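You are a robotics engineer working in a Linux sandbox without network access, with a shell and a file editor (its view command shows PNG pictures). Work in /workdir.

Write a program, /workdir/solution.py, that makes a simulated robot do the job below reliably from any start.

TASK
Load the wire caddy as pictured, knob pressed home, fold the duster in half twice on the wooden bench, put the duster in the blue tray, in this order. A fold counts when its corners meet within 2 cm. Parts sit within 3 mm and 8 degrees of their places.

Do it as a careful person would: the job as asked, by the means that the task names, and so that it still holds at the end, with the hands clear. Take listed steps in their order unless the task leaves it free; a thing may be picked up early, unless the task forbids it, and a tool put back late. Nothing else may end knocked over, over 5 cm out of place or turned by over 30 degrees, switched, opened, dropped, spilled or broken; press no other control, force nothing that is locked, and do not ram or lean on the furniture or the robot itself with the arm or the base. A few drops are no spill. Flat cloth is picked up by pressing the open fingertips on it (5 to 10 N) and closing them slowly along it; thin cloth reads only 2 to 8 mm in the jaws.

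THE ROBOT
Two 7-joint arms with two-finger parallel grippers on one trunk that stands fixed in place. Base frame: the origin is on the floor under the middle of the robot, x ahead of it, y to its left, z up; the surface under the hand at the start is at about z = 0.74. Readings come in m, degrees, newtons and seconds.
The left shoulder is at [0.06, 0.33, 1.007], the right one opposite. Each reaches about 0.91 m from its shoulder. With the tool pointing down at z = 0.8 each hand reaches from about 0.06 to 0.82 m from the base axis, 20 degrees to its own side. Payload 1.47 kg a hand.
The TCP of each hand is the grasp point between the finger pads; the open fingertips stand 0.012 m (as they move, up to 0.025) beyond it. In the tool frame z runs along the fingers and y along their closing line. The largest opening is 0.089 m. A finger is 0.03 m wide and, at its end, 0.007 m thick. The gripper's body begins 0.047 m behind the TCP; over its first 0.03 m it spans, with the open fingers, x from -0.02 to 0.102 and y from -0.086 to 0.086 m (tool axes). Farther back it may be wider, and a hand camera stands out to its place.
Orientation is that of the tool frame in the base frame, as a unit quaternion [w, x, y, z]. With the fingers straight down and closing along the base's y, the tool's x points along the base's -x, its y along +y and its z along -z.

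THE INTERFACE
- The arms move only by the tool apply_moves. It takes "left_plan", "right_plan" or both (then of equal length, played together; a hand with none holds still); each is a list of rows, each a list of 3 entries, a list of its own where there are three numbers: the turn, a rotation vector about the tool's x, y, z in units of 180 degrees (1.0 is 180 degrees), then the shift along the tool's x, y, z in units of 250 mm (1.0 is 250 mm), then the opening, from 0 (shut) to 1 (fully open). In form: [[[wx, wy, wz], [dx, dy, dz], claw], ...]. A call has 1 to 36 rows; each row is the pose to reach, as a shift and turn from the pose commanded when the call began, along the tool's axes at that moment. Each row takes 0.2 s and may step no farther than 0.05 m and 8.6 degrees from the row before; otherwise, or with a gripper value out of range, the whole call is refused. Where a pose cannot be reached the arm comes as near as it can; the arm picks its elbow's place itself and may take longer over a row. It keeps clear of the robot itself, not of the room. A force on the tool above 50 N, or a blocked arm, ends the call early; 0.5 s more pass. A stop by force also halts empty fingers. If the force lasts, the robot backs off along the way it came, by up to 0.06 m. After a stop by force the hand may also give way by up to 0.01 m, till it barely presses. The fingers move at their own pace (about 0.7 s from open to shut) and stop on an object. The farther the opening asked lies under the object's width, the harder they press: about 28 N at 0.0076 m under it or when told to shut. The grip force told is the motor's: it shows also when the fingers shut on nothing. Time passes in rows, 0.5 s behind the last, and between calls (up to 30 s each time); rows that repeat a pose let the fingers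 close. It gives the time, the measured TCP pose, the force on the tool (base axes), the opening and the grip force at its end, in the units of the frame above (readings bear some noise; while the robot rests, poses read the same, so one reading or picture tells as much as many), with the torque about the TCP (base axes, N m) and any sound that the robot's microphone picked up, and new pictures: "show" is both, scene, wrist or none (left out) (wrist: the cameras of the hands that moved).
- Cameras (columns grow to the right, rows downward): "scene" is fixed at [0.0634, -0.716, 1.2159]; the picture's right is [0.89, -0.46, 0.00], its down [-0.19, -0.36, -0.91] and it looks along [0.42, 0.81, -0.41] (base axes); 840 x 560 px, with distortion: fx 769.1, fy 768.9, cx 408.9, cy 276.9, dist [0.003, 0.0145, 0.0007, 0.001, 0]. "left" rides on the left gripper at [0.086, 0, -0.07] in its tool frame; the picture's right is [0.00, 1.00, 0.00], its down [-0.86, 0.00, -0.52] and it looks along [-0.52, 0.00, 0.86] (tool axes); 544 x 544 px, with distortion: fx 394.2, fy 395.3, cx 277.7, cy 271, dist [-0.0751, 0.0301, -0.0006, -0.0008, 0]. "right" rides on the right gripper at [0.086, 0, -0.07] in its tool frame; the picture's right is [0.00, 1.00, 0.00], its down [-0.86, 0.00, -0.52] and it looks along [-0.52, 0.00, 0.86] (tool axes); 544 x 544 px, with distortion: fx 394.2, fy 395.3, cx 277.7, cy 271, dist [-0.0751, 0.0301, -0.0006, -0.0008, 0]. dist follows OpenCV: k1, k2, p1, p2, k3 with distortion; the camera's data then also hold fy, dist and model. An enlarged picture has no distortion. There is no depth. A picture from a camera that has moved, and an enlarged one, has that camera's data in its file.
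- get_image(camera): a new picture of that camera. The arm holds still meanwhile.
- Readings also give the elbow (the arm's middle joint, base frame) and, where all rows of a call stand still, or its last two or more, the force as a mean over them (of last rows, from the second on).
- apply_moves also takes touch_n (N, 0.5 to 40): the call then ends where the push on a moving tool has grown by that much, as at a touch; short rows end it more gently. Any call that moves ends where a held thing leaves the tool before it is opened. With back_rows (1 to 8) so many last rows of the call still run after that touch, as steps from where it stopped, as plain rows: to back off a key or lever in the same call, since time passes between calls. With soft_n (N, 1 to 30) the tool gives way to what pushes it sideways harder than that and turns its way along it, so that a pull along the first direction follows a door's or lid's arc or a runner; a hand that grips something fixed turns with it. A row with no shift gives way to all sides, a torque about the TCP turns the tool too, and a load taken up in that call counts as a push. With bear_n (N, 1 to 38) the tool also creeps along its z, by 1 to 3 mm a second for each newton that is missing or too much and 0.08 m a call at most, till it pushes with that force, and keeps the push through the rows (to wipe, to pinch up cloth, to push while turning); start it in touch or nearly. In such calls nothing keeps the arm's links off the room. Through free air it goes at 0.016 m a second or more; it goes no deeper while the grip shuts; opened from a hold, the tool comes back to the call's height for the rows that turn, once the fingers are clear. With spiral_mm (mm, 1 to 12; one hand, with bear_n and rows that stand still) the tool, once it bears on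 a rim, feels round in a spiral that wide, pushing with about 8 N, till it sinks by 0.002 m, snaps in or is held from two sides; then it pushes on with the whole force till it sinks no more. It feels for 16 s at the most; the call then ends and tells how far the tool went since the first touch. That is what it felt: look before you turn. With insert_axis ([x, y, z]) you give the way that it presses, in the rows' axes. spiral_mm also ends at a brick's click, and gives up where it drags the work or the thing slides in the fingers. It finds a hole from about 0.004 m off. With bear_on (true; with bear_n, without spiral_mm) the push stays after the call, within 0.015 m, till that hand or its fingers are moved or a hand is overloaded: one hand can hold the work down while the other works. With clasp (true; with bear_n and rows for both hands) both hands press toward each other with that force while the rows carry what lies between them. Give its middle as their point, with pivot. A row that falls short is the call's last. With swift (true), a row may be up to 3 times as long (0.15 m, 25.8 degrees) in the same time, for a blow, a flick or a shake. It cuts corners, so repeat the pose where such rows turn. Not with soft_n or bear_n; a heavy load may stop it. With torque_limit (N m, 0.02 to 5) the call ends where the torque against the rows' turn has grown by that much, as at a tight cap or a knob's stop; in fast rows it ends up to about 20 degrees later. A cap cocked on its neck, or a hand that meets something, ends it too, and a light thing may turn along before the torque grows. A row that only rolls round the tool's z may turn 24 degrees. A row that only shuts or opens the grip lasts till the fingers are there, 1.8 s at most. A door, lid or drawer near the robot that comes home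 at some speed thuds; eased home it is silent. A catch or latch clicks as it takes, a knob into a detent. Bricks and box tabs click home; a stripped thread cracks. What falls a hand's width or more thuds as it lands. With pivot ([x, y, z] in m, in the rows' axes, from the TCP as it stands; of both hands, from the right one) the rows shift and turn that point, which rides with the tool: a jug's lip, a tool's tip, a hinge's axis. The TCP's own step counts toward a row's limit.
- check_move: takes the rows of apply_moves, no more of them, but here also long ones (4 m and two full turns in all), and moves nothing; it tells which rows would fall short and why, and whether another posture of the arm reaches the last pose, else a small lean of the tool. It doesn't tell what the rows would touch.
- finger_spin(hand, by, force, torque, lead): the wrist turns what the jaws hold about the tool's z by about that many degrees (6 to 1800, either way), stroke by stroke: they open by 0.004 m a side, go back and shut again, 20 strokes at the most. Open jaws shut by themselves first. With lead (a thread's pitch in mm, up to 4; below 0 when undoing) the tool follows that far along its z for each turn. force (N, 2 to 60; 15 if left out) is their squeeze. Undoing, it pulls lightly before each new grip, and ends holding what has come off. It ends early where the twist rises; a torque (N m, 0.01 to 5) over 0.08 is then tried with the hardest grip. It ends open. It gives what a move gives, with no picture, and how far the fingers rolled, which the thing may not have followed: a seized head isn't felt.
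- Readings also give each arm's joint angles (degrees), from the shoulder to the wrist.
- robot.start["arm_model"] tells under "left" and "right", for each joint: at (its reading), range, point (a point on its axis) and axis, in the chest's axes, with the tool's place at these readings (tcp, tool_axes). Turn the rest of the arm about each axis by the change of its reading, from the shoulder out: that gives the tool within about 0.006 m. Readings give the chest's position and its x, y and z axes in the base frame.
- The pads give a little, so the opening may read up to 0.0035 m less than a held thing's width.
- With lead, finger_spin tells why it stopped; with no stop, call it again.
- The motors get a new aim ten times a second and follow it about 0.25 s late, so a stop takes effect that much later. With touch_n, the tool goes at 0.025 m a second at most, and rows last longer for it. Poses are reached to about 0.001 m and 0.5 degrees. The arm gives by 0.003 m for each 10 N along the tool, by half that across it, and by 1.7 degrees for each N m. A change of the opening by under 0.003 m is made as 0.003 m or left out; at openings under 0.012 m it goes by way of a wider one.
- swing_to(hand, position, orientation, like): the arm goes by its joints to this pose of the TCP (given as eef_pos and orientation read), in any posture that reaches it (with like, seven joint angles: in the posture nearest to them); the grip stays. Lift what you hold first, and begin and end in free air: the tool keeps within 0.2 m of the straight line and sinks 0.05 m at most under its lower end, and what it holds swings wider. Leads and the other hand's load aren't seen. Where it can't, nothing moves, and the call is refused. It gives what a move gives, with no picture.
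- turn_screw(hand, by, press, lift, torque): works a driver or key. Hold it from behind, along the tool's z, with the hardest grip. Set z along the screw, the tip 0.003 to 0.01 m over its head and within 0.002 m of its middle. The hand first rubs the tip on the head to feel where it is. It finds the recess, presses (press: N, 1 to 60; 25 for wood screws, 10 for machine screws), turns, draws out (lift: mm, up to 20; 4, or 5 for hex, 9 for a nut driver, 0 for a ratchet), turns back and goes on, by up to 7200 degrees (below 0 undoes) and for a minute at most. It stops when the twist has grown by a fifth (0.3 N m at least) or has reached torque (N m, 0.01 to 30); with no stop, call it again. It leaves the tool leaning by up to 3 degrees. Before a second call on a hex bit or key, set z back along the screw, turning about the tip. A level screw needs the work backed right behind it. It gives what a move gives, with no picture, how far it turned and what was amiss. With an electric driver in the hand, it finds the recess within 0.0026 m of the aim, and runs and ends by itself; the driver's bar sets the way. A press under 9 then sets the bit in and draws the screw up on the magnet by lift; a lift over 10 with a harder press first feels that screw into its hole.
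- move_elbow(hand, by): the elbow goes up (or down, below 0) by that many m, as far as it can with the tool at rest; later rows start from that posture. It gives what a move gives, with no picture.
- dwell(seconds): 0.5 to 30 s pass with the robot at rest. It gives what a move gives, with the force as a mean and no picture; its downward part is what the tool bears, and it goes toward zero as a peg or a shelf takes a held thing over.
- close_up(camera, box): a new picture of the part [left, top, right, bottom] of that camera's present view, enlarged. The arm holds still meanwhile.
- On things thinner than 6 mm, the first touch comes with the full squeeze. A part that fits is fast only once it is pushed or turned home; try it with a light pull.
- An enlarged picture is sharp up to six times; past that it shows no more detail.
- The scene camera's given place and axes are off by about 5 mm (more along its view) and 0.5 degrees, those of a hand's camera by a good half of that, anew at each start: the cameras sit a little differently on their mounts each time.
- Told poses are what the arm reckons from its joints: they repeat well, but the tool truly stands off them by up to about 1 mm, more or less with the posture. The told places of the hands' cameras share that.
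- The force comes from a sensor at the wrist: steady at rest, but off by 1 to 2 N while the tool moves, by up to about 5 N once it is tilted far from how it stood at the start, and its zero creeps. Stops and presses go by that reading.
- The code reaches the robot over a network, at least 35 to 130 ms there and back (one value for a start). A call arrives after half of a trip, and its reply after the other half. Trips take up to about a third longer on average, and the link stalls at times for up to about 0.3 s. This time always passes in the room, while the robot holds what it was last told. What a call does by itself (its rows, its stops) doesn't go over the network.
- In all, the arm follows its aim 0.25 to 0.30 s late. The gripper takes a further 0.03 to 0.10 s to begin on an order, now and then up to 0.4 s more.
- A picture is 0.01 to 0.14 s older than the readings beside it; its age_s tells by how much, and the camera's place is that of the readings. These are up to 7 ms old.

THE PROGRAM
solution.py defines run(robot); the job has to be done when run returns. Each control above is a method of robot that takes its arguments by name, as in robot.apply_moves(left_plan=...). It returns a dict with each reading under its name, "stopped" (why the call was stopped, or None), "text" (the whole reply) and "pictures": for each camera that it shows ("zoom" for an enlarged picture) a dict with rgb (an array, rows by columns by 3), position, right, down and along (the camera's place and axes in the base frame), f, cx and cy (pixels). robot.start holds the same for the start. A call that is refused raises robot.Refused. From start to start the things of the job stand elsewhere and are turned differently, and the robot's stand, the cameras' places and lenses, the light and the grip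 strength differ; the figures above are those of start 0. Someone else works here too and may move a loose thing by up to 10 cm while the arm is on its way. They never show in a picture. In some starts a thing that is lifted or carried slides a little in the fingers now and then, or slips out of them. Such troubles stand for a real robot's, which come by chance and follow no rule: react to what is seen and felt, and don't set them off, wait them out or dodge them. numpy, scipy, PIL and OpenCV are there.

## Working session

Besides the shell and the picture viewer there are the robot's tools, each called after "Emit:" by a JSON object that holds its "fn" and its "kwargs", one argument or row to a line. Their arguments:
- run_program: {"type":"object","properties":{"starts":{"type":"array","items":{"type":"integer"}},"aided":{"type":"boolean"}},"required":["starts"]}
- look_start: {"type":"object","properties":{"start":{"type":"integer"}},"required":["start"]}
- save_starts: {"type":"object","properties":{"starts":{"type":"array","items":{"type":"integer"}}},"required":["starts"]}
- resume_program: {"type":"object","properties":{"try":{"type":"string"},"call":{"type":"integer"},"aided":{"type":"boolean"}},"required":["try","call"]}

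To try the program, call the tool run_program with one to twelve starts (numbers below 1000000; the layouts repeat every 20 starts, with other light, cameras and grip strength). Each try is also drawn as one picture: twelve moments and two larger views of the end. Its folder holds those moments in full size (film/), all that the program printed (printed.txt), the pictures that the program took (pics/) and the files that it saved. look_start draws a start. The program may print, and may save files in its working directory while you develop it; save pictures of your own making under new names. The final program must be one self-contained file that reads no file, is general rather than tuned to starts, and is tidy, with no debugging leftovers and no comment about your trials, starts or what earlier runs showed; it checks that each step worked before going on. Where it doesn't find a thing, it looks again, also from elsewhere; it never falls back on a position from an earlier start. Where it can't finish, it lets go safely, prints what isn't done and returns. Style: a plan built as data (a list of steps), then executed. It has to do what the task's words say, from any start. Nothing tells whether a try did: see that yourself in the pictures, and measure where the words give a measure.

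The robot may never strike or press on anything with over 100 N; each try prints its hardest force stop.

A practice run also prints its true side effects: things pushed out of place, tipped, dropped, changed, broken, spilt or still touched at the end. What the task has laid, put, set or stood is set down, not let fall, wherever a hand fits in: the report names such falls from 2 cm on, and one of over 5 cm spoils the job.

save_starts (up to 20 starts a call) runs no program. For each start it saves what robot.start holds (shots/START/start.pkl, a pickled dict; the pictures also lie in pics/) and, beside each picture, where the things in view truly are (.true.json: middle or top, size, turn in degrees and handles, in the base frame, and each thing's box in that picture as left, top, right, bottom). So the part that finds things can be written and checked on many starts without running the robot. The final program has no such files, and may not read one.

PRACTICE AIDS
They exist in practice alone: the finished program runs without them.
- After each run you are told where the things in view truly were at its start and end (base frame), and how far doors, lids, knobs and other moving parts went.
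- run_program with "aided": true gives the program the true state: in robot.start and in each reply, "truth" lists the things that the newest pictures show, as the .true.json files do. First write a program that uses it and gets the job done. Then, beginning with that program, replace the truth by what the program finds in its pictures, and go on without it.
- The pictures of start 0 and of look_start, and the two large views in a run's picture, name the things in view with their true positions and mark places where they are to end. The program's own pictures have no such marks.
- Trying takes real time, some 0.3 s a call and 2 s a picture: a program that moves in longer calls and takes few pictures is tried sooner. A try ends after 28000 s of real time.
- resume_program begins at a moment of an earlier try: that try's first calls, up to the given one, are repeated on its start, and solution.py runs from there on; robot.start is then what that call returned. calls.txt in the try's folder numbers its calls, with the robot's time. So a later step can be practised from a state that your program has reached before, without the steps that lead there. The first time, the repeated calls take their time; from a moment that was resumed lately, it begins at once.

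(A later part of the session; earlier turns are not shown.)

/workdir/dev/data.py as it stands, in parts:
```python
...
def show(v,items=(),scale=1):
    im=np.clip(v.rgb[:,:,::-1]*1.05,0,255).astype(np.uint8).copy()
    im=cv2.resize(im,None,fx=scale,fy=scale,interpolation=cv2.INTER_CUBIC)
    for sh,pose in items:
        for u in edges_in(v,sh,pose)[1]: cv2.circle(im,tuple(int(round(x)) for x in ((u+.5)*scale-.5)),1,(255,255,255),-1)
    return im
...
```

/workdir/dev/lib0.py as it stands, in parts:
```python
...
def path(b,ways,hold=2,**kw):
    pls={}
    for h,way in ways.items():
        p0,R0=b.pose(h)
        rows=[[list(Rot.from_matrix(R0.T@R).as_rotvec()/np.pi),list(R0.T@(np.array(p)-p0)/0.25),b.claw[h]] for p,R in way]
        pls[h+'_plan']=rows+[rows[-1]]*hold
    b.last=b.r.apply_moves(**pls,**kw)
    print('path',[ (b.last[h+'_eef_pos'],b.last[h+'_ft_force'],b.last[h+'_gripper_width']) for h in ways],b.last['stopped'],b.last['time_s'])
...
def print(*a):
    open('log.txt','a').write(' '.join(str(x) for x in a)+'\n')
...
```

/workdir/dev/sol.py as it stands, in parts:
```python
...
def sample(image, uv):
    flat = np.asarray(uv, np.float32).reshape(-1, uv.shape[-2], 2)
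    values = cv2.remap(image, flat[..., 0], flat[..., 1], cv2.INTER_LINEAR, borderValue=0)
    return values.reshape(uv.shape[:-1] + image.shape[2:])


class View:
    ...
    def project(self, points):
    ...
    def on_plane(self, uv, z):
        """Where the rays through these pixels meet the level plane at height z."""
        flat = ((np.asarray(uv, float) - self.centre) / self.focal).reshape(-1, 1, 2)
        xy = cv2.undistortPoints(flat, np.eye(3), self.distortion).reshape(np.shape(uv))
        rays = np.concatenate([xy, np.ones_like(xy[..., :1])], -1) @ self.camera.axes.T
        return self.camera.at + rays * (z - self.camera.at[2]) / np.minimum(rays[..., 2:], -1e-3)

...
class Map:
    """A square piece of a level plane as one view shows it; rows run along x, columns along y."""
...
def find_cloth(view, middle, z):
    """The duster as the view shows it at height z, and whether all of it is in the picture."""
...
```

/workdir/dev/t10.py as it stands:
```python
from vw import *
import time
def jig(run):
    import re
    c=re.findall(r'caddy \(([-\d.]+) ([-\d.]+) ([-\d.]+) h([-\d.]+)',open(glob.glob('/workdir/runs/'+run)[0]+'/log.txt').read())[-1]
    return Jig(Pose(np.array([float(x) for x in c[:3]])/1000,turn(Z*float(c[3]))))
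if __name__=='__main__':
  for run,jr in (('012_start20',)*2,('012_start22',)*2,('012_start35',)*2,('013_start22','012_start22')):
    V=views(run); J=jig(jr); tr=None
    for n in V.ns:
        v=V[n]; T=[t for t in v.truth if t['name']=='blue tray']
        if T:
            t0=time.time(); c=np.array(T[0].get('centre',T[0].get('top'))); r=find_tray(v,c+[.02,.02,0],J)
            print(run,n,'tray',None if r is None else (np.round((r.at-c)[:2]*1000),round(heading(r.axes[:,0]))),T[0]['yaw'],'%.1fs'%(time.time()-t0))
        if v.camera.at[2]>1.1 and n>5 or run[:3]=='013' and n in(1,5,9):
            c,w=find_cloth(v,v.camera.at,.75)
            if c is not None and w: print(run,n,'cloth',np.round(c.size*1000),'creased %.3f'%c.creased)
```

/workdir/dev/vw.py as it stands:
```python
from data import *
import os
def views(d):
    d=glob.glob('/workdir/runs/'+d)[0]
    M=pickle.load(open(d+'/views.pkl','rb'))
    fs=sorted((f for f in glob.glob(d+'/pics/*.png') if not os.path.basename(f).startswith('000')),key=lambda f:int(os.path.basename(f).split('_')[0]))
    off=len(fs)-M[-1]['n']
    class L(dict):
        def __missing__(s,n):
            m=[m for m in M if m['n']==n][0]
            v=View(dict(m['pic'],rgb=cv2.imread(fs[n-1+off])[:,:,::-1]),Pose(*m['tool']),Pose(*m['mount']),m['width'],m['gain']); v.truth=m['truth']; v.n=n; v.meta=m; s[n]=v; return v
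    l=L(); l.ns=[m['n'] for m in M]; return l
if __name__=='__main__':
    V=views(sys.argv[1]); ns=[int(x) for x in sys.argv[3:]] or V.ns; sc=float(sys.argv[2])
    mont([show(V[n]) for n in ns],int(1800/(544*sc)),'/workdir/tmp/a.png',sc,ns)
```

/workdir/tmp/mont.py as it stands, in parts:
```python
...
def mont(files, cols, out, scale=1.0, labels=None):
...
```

```bash
cd /workdir/dev && for s in 68 69 76 62 71; do echo == $s; awk '/STEP duster folded twice/{p++} /STEP duster in the tray/{if(p==1)q=4} p==1{print; if(q&&!--q)exit}' /workdir/runs/016_start$s/log.txt | grep -vE "OFF|is_block|STEP|shows_in|-> None" | cut -c1-170; done
```

```text
== 68
 431.0    mv r <329.0 -470.5 1018.1 y170 l0.5,-0.4> F[0.3, 0.7, 0.4] w36.0  
 434.1    mv l <421.2 106.5 1096.8 y180 l0.1,-21.1> F[0.5, -0.6, 0.2] w88.8  
 434.1   V51 left TRUE [[347, 246, 743], [366, 246, 761], [355, -15, 750], [344, -21, 745]] 0.53 0.763
 434.1 see 2 -> Cloth (413.5 108.9 0.0 h-0.4 l0.0,0.0) size [141. 278.] sides [137. 137. 277. 273.] area 0.0378 cr 0.000
 437.5    mv l <402.2 239.4 827.6 y180 l-10.8,-0.1> F[0.8, -0.5, -0.1] w42.0  
 437.5   V52 left TRUE [[347, 246, 743], [366, 246, 761], [355, -15, 750], [344, -21, 745]] 0.53 0.763
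 439.1    mv l <402.0 240.7 793.7 y180 l-10.7,0.3> F[0.3, -0.7, -0.1] w42.0  
 441.0    mv l <402.2 240.0 769.0 y180 l-10.7,0.3> F[0.1, -0.2, 0.2] w42.0 {'touch_n': 12} 
 449.9    fg l <403.2 232.5 768.4 y179 l-27.9,0.0> F[0.5, -0.9, 1.3] w6.9  
 453.0    mv l <401.4 36.3 839.3 y180 l9.8,-0.2> F[-0.2, -0.7, -0.7] w6.0  
 453.0   V53 left TRUE [[347, 42, 816], [365, 49, 819], [354, -13, 750], [343, -19, 745]] 0.29 0.843
 453.0 edge_shift [0.4014, -0.0256, 0.0] -0.0035
 455.5    mv l <401.3 5.0 785.9 y179 l21.9,-0.5> F[0.5, -0.3, 0.3] w6.0  
 457.1    fg l <401.1 5.3 785.9 y179 l21.9,0.1> F[0.3, -0.7, 0.3] w36.0  
 459.4    mv l <401.0 -14.0 900.6 y179 l21.8,0.1> F[0.3, -0.5, 0.0] w36.0  
 461.4    mv l <356.9 109.1 1095.1 y180 l-0.0,-21.5> F[-0.1, -0.7, -0.1] w88.8  
 461.4   V54 left TRUE [[344, 11, 758], [366, -24, 758], [354, -13, 749], [343, -19, 745]] 0.28 0.794
 461.4 see 3 -> Cloth (408.9 45.7 0.0 h-2.1 l0.0,0.0) size [146. 152.] sides [145. 136. 140. 143.] area 0.0201 cr 0.025
== 69
 324.0    mv r <328.8 -470.5 1020.7 y170 l0.0,0.0> F[1.2, 0.7, -0.4] w36.4  
 327.1    mv l <409.4 -32.4 1096.7 y-180 l-0.3,-21.6> F[-0.4, 0.1, -0.8] w88.9  
 327.1   V42 left TRUE [[341, 102, 746], [340, -166, 743], [336, -160, 750], [342, 100, 751]] 0.49 0.759
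 327.1 see 2 -> Cloth (403.3 -30.1 0.0 h-1.0 l0.0,0.0) size [140. 274.] sides [134. 138. 271. 271.] area 0.0368 cr 0.000
 330.5    mv l <392.8 100.6 829.5 y179 l-10.4,0.5> F[0.2, 0.0, -0.7] w42.0  
 330.5   V43 left TRUE [[341, 102, 746], [340, -166, 743], [336, -160, 750], [342, 100, 751]] 0.49 0.759
 331.8    mv l <393.3 99.4 793.4 y179 l-10.7,-0.0> F[0.0, -0.1, -0.5] w42.0  
 333.5    mv l <393.4 99.5 768.1 y180 l-10.8,0.4> F[-0.1, -0.1, -0.6] w42.0 {'touch_n': 12} 
 342.5    fg l <393.8 91.3 768.9 y179 l-27.9,0.4> F[0.0, 0.1, 0.7] w6.3  
 346.4    mv l <390.3 -103.9 839.2 y179 l9.8,-0.3> F[0.2, 0.2, -1.0] w5.9  
 346.4   V44 left TRUE [[339, -92, 817], [340, -165, 743], [335, -159, 750], [347, -91, 835]] 0.28 0.845
 346.4 edge_shift [0.3896, -0.1666, 0.0] -0.0015
 349.8    mv l <389.0 -138.7 785.6 y179 l21.9,-0.3> F[0.2, 0.2, -0.6] w4.9  
 351.4    fg l <389.0 -138.5 785.4 y179 l21.9,-0.3> F[0.0, 0.3, -0.4] w35.7  
 353.7    mv l <388.7 -157.9 900.2 y179 l21.9,-0.3> F[0.4, 0.1, -0.9] w35.7  
 355.8    mv l <348.3 -30.0 1097.0 y180 l-0.2,-21.3> F[-0.1, -0.4, -0.1] w88.9  
 355.8   V45 left TRUE [[337, -132, 760], [340, -165, 743], [336, -159, 748], [338, -159, 759]] 0.27 0.793
 355.8 see 3 -> Cloth (400.2 -91.1 0.0 h0.0 l0.0,0.0) size [140. 148.] sides [138. 137. 138. 146.] area 0.0195 cr 0.037
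== 76
 317.2    mv r <329.7 -471.4 1019.4 y170 l0.4,0.1> F[0.0, 0.2, -0.5] w36.4  
 320.2    mv l <361.7 -46.4 1096.1 y180 l-0.1,-21.2> F[0.2, 0.4, 0.6] w88.8  
 320.2   V44 left TRUE [[287, 84, 743], [292, -183, 744], [287, -178, 750], [287, 81, 749]] 0.53 0.76
 320.2 see 2 -> Cloth (354.9 -44.6 0.0 h0.0 l0.0,0.0) size [138. 274.] sides [135. 137. 273. 269.] area 0.0365 cr 0.000
 323.5    mv l <342.1 82.7 828.4 y-180 l-10.9,-0.0> F[0.1, -0.3, 0.3] w42.4  
 323.5   V45 left TRUE [[287, 84, 743], [292, -183, 744], [287, -178, 750], [287, 81, 749]] 0.53 0.76
 324.7    mv l <342.4 82.0 793.9 y-180 l-10.6,0.2> F[0.3, -0.4, 0.0] w42.4  
 326.5    mv l <342.9 83.2 768.8 y180 l-10.2,-0.2> F[0.5, -0.1, 0.6] w42.4 {'touch_n': 12} 
 330.5    fg l <343.1 75.5 768.2 y-180 l-28.4,-0.0> F[0.8, -0.4, 1.1] w10.8  
 333.6    mv l <343.3 -117.8 839.4 y-180 l9.8,0.0> F[-0.2, 0.0, 0.3] w11.2  
 333.6   V46 left TRUE [[288, -107, 814], [292, -183, 744], [287, -177, 750], [289, -109, 827]] 0.31 0.85
 333.6 edge_shift [0.3433, -0.1801, 0.0] 0.0015
 336.0    mv l <343.3 -154.9 785.7 y180 l21.8,-0.3> F[0.1, 0.7, 0.0] w11.2  
 337.6    fg l <342.3 -155.4 785.6 y180 l21.7,0.1> F[0.1, 0.5, 0.2] w36.4  
 339.8    mv l <342.8 -173.3 900.2 y180 l21.7,0.1> F[-0.3, 0.2, 0.0] w36.4  
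 341.6    mv l <299.3 -44.8 1095.7 y-180 l-0.1,-21.2> F[0.5, 0.2, 0.4] w88.4  
 341.6   V47 left TRUE [[287, -148, 766], [292, -183, 744], [287, -178, 749], [290, -175, 762]] 0.29 0.792
 341.6 see 3 -> Cloth (353.6 -106.1 0.0 h0.0 l0.0,0.0) size [140. 147.] sides [137. 135. 139. 146.] area 0.0195 cr 0.068
== 62
 327.4    mv r <329.5 -468.5 1021.4 y170 l-0.4,-0.1> F[-0.1, 0.4, -0.2] w35.9  
 330.4    mv l <466.9 107.0 1096.0 y-180 l0.2,-21.0> F[0.3, 0.0, 0.4] w88.7  
 330.4   V48 left TRUE [[388, 240, 743], [392, -28, 743], [389, -26, 752], [390, 234, 749]] 0.53 0.759
 330.4 see 2 -> Cloth (459.2 106.4 0.0 h0.5 l0.0,0.0) size [138. 273.] sides [134. 138. 272. 268.] area 0.0364 cr 0.000
 334.0    mv l <446.1 233.1 827.7 y-180 l-10.4,-0.0> F[-0.1, 0.0, 0.0] w42.0  
 334.0   V49 left TRUE [[388, 240, 743], [392, -28, 743], [389, -26, 752], [390, 234, 749]] 0.53 0.759
 335.2    mv l <446.3 232.5 794.4 y-180 l-10.4,-0.0> F[-0.1, -0.1, 0.5] w42.0  
 337.1    mv l <446.1 232.8 768.3 y-179 l-10.9,-0.2> F[-0.1, -0.1, 1.3] w42.0 {'touch_n': 12} 
 341.1    fg l <446.5 225.1 769.2 y-180 l-28.0,-0.3> F[0.1, -0.2, 0.8] w8.4  
 344.9    mv l <448.3 32.8 840.0 y-180 l9.5,-0.1> F[0.0, 0.4, 0.0] w8.4  
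 344.9   V50 left TRUE [[399, 61, 819], [392, -28, 743], [389, -26, 751], [395, 53, 826]] 0.27 0.836
 344.9 edge_shift [0.4485, -0.0296, 0.0] -0.001
 347.4    mv l <448.7 -1.4 786.6 y-180 l22.1,0.2> F[-0.2, 0.5, 0.7] w8.4  
 350.0    fg l <448.6 -2.6 785.5 y-180 l22.0,0.7> F[-0.4, 0.6, 0.0] w36.5  
 352.4    mv l <448.6 -21.3 900.5 y-180 l22.0,0.6> F[-0.1, 0.5, -0.1] w36.5  
 354.5    mv l <402.9 106.9 1095.5 y180 l-0.1,-21.4> F[0.3, 0.2, 0.4] w88.7  
 354.5   V51 left TRUE [[390, -18, 767], [392, -28, 743], [390, -26, 751], [391, -31, 763]] 0.27 0.773
 354.5 see 3 -> Cloth (457.1 37.2 0.0 h1.9 l0.0,0.0) size [139. 141.] sides [138. 138. 134. 140.] area 0.0189 cr 0.000
== 71
 418.6    mv r <330.8 -469.5 1021.2 y170 l0.1,-0.2> F[-0.6, -1.2, -0.4] w36.3  
 421.7    mv l <462.1 -31.1 1096.1 y-180 l-0.1,-20.8> F[1.3, -0.9, -0.5] w88.8  
 421.7   V50 left TRUE [[395, 107, 743], [389, -162, 743], [388, -159, 749], [393, 100, 751]] 0.52 0.759
 421.7 see 2 -> Cloth (455.8 -29.4 0.0 h-1.2 l0.0,0.0) size [139. 272.] sides [136. 137. 271. 268.] area 0.0364 cr 0.000
 425.2    mv l <447.3 99.6 828.7 y179 l-10.7,-0.1> F[0.9, -1.0, -0.3] w42.2  
 425.2   V51 left TRUE [[395, 107, 743], [389, -162, 743], [388, -159, 749], [393, 100, 751]] 0.52 0.759
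 426.4    mv l <446.2 98.9 793.5 y179 l-10.3,0.3> F[1.2, -0.9, -0.1] w42.2  
 428.1    mv l <446.7 98.3 768.9 y179 l-10.4,0.2> F[1.0, -0.6, 0.2] w42.2 {'touch_n': 12} 
 433.0    fg l <445.5 91.3 768.1 y179 l-28.5,0.5> F[1.7, -1.0, 1.7] w8.5  
 436.8    mv l <442.5 -102.2 840.0 y179 l9.6,-0.2> F[1.5, -0.4, -0.7] w7.8  
 436.8   V52 left TRUE [[404, -72, 821], [388, -159, 743], [387, -157, 749], [399, -90, 838]] 0.27 0.838
 436.8 edge_shift [0.4403, -0.1646, 0.0] -0.0025
 439.5    mv l <440.4 -135.3 785.6 y179 l21.9,-0.4> F[1.1, -0.6, 0.2] w7.0  
 441.9    fg l <440.3 -136.6 784.9 y179 l21.9,-0.4> F[1.3, -0.5, -0.9] w36.3  
 444.2    mv l <440.1 -154.7 899.8 y179 l21.8,-0.4> F[1.0, -0.4, -0.9] w36.3  
 446.2    mv l <400.3 -30.5 1096.9 y-180 l0.0,-21.0> F[1.4, -0.8, -1.1] w88.8  
 446.2   V53 left TRUE [[388, -148, 762], [388, -158, 743], [387, -156, 749], [387, -160, 758]] 0.27 0.773
 446.2 see 3 -> Cloth (451.6 -95.0 0.0 h-0.6 l0.0,0.0) size [139. 140.] sides [137. 136. 134. 139.] area 0.0186 cr 0.000
```

```bash
cd /workdir/dev && cat > pk.py <<'E'
from t10 import *
import re,sys
# montage of the views logged between two patterns
ims=[];labs=[]
for d in sorted(sum((glob.glob('/workdir/runs/'+p) for p in sys.argv[1].split(',')),[])):
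    run=os.path.basename(d); V=views(run); L=open(d+'/log.txt').read().split('\n')
    idx=[i for i,l in enumerate(L) if re.search(sys.argv[2],l)]
    if not idx: continue
    ns=[int(m[1]) for l in L[idx[0]:] for m in [re.search(r' V(\d+) \w+ TRUE',l)] if m][:int(sys.argv[3])]
    for n in ns:
        v=V[n]; T=[t for t in v.truth if t['name']=='duster'][0]; c=np.array(T['own_corners'])
        if v.camera.at[2]>1.1:
            cl=find_cloth(v,c.mean(0),.755)[0]
            if cl is None: continue
            h=0.09 if cl.size.max()<0.17 else 0.18
            P=Map(v,cl.frame.at,h,0.755,h/150)
            im=np.uint8(np.clip(sample(v.rgb,P.uv)[...,::-1],0,255)).copy()
            for p in c:
                q=v.on_plane(v.project(p),0.755); cv2.circle(im,tuple(np.int32((q[:2]-P.origin)/P.cell)[::-1].tolist()),2,(0,0,255),-1)
            im=np.ascontiguousarray(im[::-1,::-1][:300,:300])
        else: im=cv2.resize(show(v),(300,300))
        ims.append(im); labs.append(f'{run[-2:]} V{n}')
mont(ims,6,'/workdir/tmp/a.png',1,labs)
E
python3 pk.py '016*' 'STEP duster in the tray' 1
```

```text
(no output)
```

View /workdir/tmp/a.png

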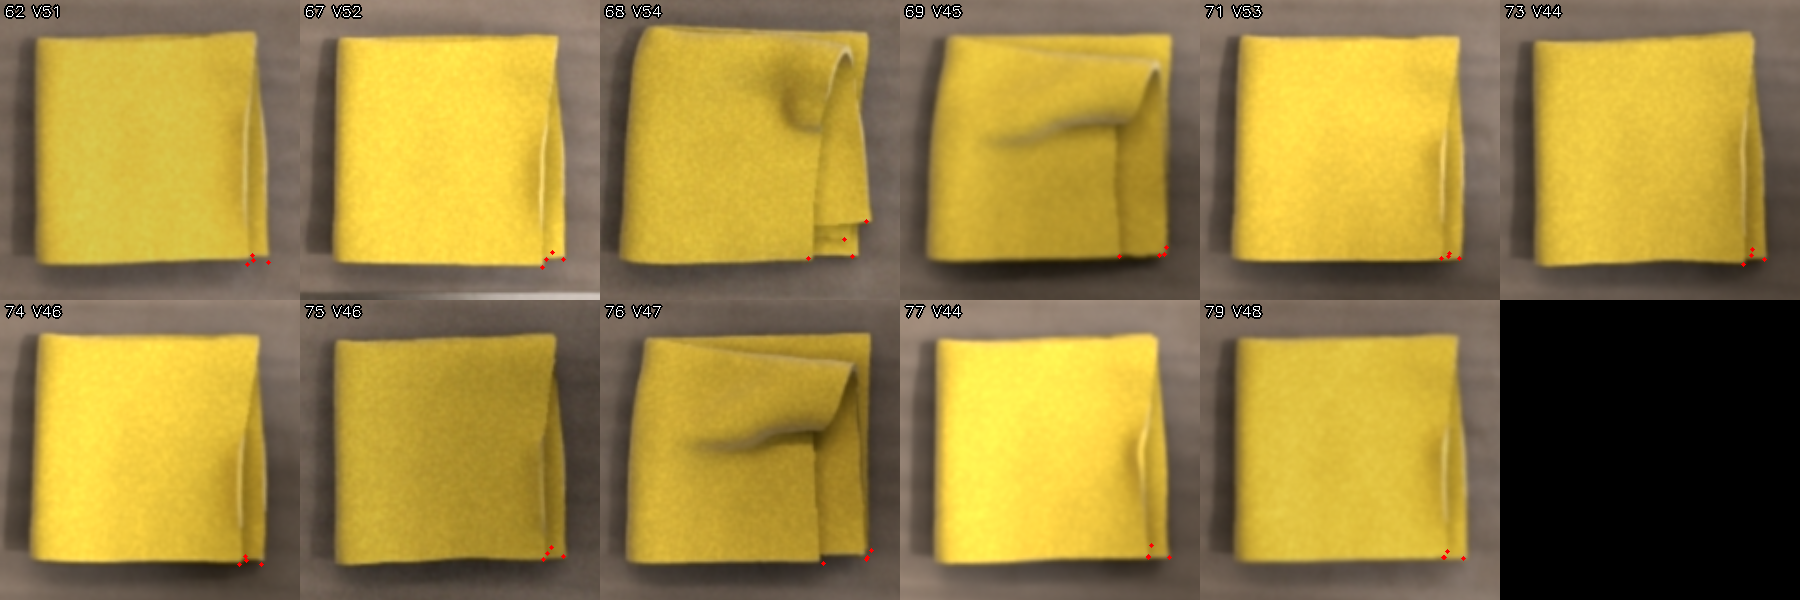

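```bash
cd /workdir/dev && cat > t14.py <<'E'
from t10 import *
import re
ims=[];labs=[]
for d in sorted(glob.glob('/workdir/runs/016*')):
    run=os.path.basename(d); V=views(run); L=open(d+'/log.txt').read().split('\n')
    idx=[i for i,l in enumerate(L) if 'STEP duster folded twice' in l]
    if not idx: continue
    ns=[int(m[1]) for l in L[idx[0]:] for m in [re.search(r' V(\d+) \w+ TRUE',l)] if m][:3]
    w=[l for l in L[idx[0]:] if ' fg l' in l][0]; print(run,w[:90],[l for l in L[idx[0]:] if 'touch_n' in l][0][:90])
    im=show(V[ns[2]])[150:544,100:450]; ims.append(np.ascontiguousarray(im)); labs.append(run[-2:]+' '+w.split(' w')[1][:4])
mont(ims,6,'/workdir/tmp/a.png',0.85,labs)
E
python3 t14.py
```

```text
016_start62  341.1    fg l <446.5 225.1 769.2 y-180 l-28.0,-0.3> F[0.1, -0.2, 0.8] w8.4    337.1    mv l <446.1 232.8 768.3 y-179 l-10.9,-0.2> F[-0.1, -0.1, 1.3] w42.0 {'touch_n': 
016_start67  405.2    fg l <476.8 229.2 769.0 y179 l-27.9,0.0> F[0.0, 0.0, 0.0] w8.5    401.2    mv l <478.0 237.4 768.6 y179 l-10.4,0.1> F[-0.2, 0.1, 0.4] w41.9 {'touch_n': 12}
016_start68  449.9    fg l <403.2 232.5 768.4 y179 l-27.9,0.0> F[0.5, -0.9, 1.3] w6.9    441.0    mv l <402.2 240.0 769.0 y180 l-10.7,0.3> F[0.1, -0.2, 0.2] w42.0 {'touch_n': 12}
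016_start69  342.5    fg l <393.8 91.3 768.9 y179 l-27.9,0.4> F[0.0, 0.1, 0.7] w6.3    333.5    mv l <393.4 99.5 768.1 y180 l-10.8,0.4> F[-0.1, -0.1, -0.6] w42.0 {'touch_n': 12
016_start71  433.0    fg l <445.5 91.3 768.1 y179 l-28.5,0.5> F[1.7, -1.0, 1.7] w8.5    428.1    mv l <446.7 98.3 768.9 y179 l-10.4,0.2> F[1.0, -0.6, 0.2] w42.2 {'touch_n': 12} 
016_start73  301.3    fg l <389.5 179.2 767.5 y-179 l-28.0,-0.8> F[1.5, -0.6, -0.6] w8.7    296.6    mv l <390.9 186.9 769.0 y-179 l-10.7,-0.5> F[0.5, -0.3, -0.2] w42.0 {'touch_n': 
016_start74  334.6    fg l <402.2 141.0 769.0 y178 l-28.1,0.8> F[0.6, 0.2, 0.8] w8.7    330.4    mv l <402.7 149.4 769.0 y179 l-10.6,0.1> F[0.5, 0.1, 0.7] w42.3 {'touch_n': 12} 
016_start75  326.1    fg l <339.8 87.5 768.1 y-180 l-28.3,-0.4> F[-0.6, 0.4, 1.1] w8.7    322.1    mv l <340.3 95.5 768.8 y-180 l-10.8,0.1> F[-1.2, 0.6, 2.5] w42.0 {'touch_n': 12}
016_start76  330.5    fg l <343.1 75.5 768.2 y-180 l-28.4,-0.0> F[0.8, -0.4, 1.1] w10.8    326.5    mv l <342.9 83.2 768.8 y180 l-10.2,-0.2> F[0.5, -0.1, 0.6] w42.4 {'touch_n': 12}
016_start77  319.3    fg l <389.6 180.4 768.2 y-180 l-27.9,-0.0> F[-0.3, 0.8, 0.5] w7.2    310.4    mv l <389.5 188.1 769.2 y-180 l-10.7,-0.1> F[-0.5, 0.5, 0.1] w41.6 {'touch_n': 1
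016_start79  369.9    fg l <443.0 237.3 767.9 y-180 l-28.1,-0.0> F[1.2, 0.2, 1.7] w8.6    365.1    mv l <444.3 243.9 768.8 y180 l-10.6,-0.1> F[0.5, 0.2, 0.5] w41.7 {'touch_n': 12}
```

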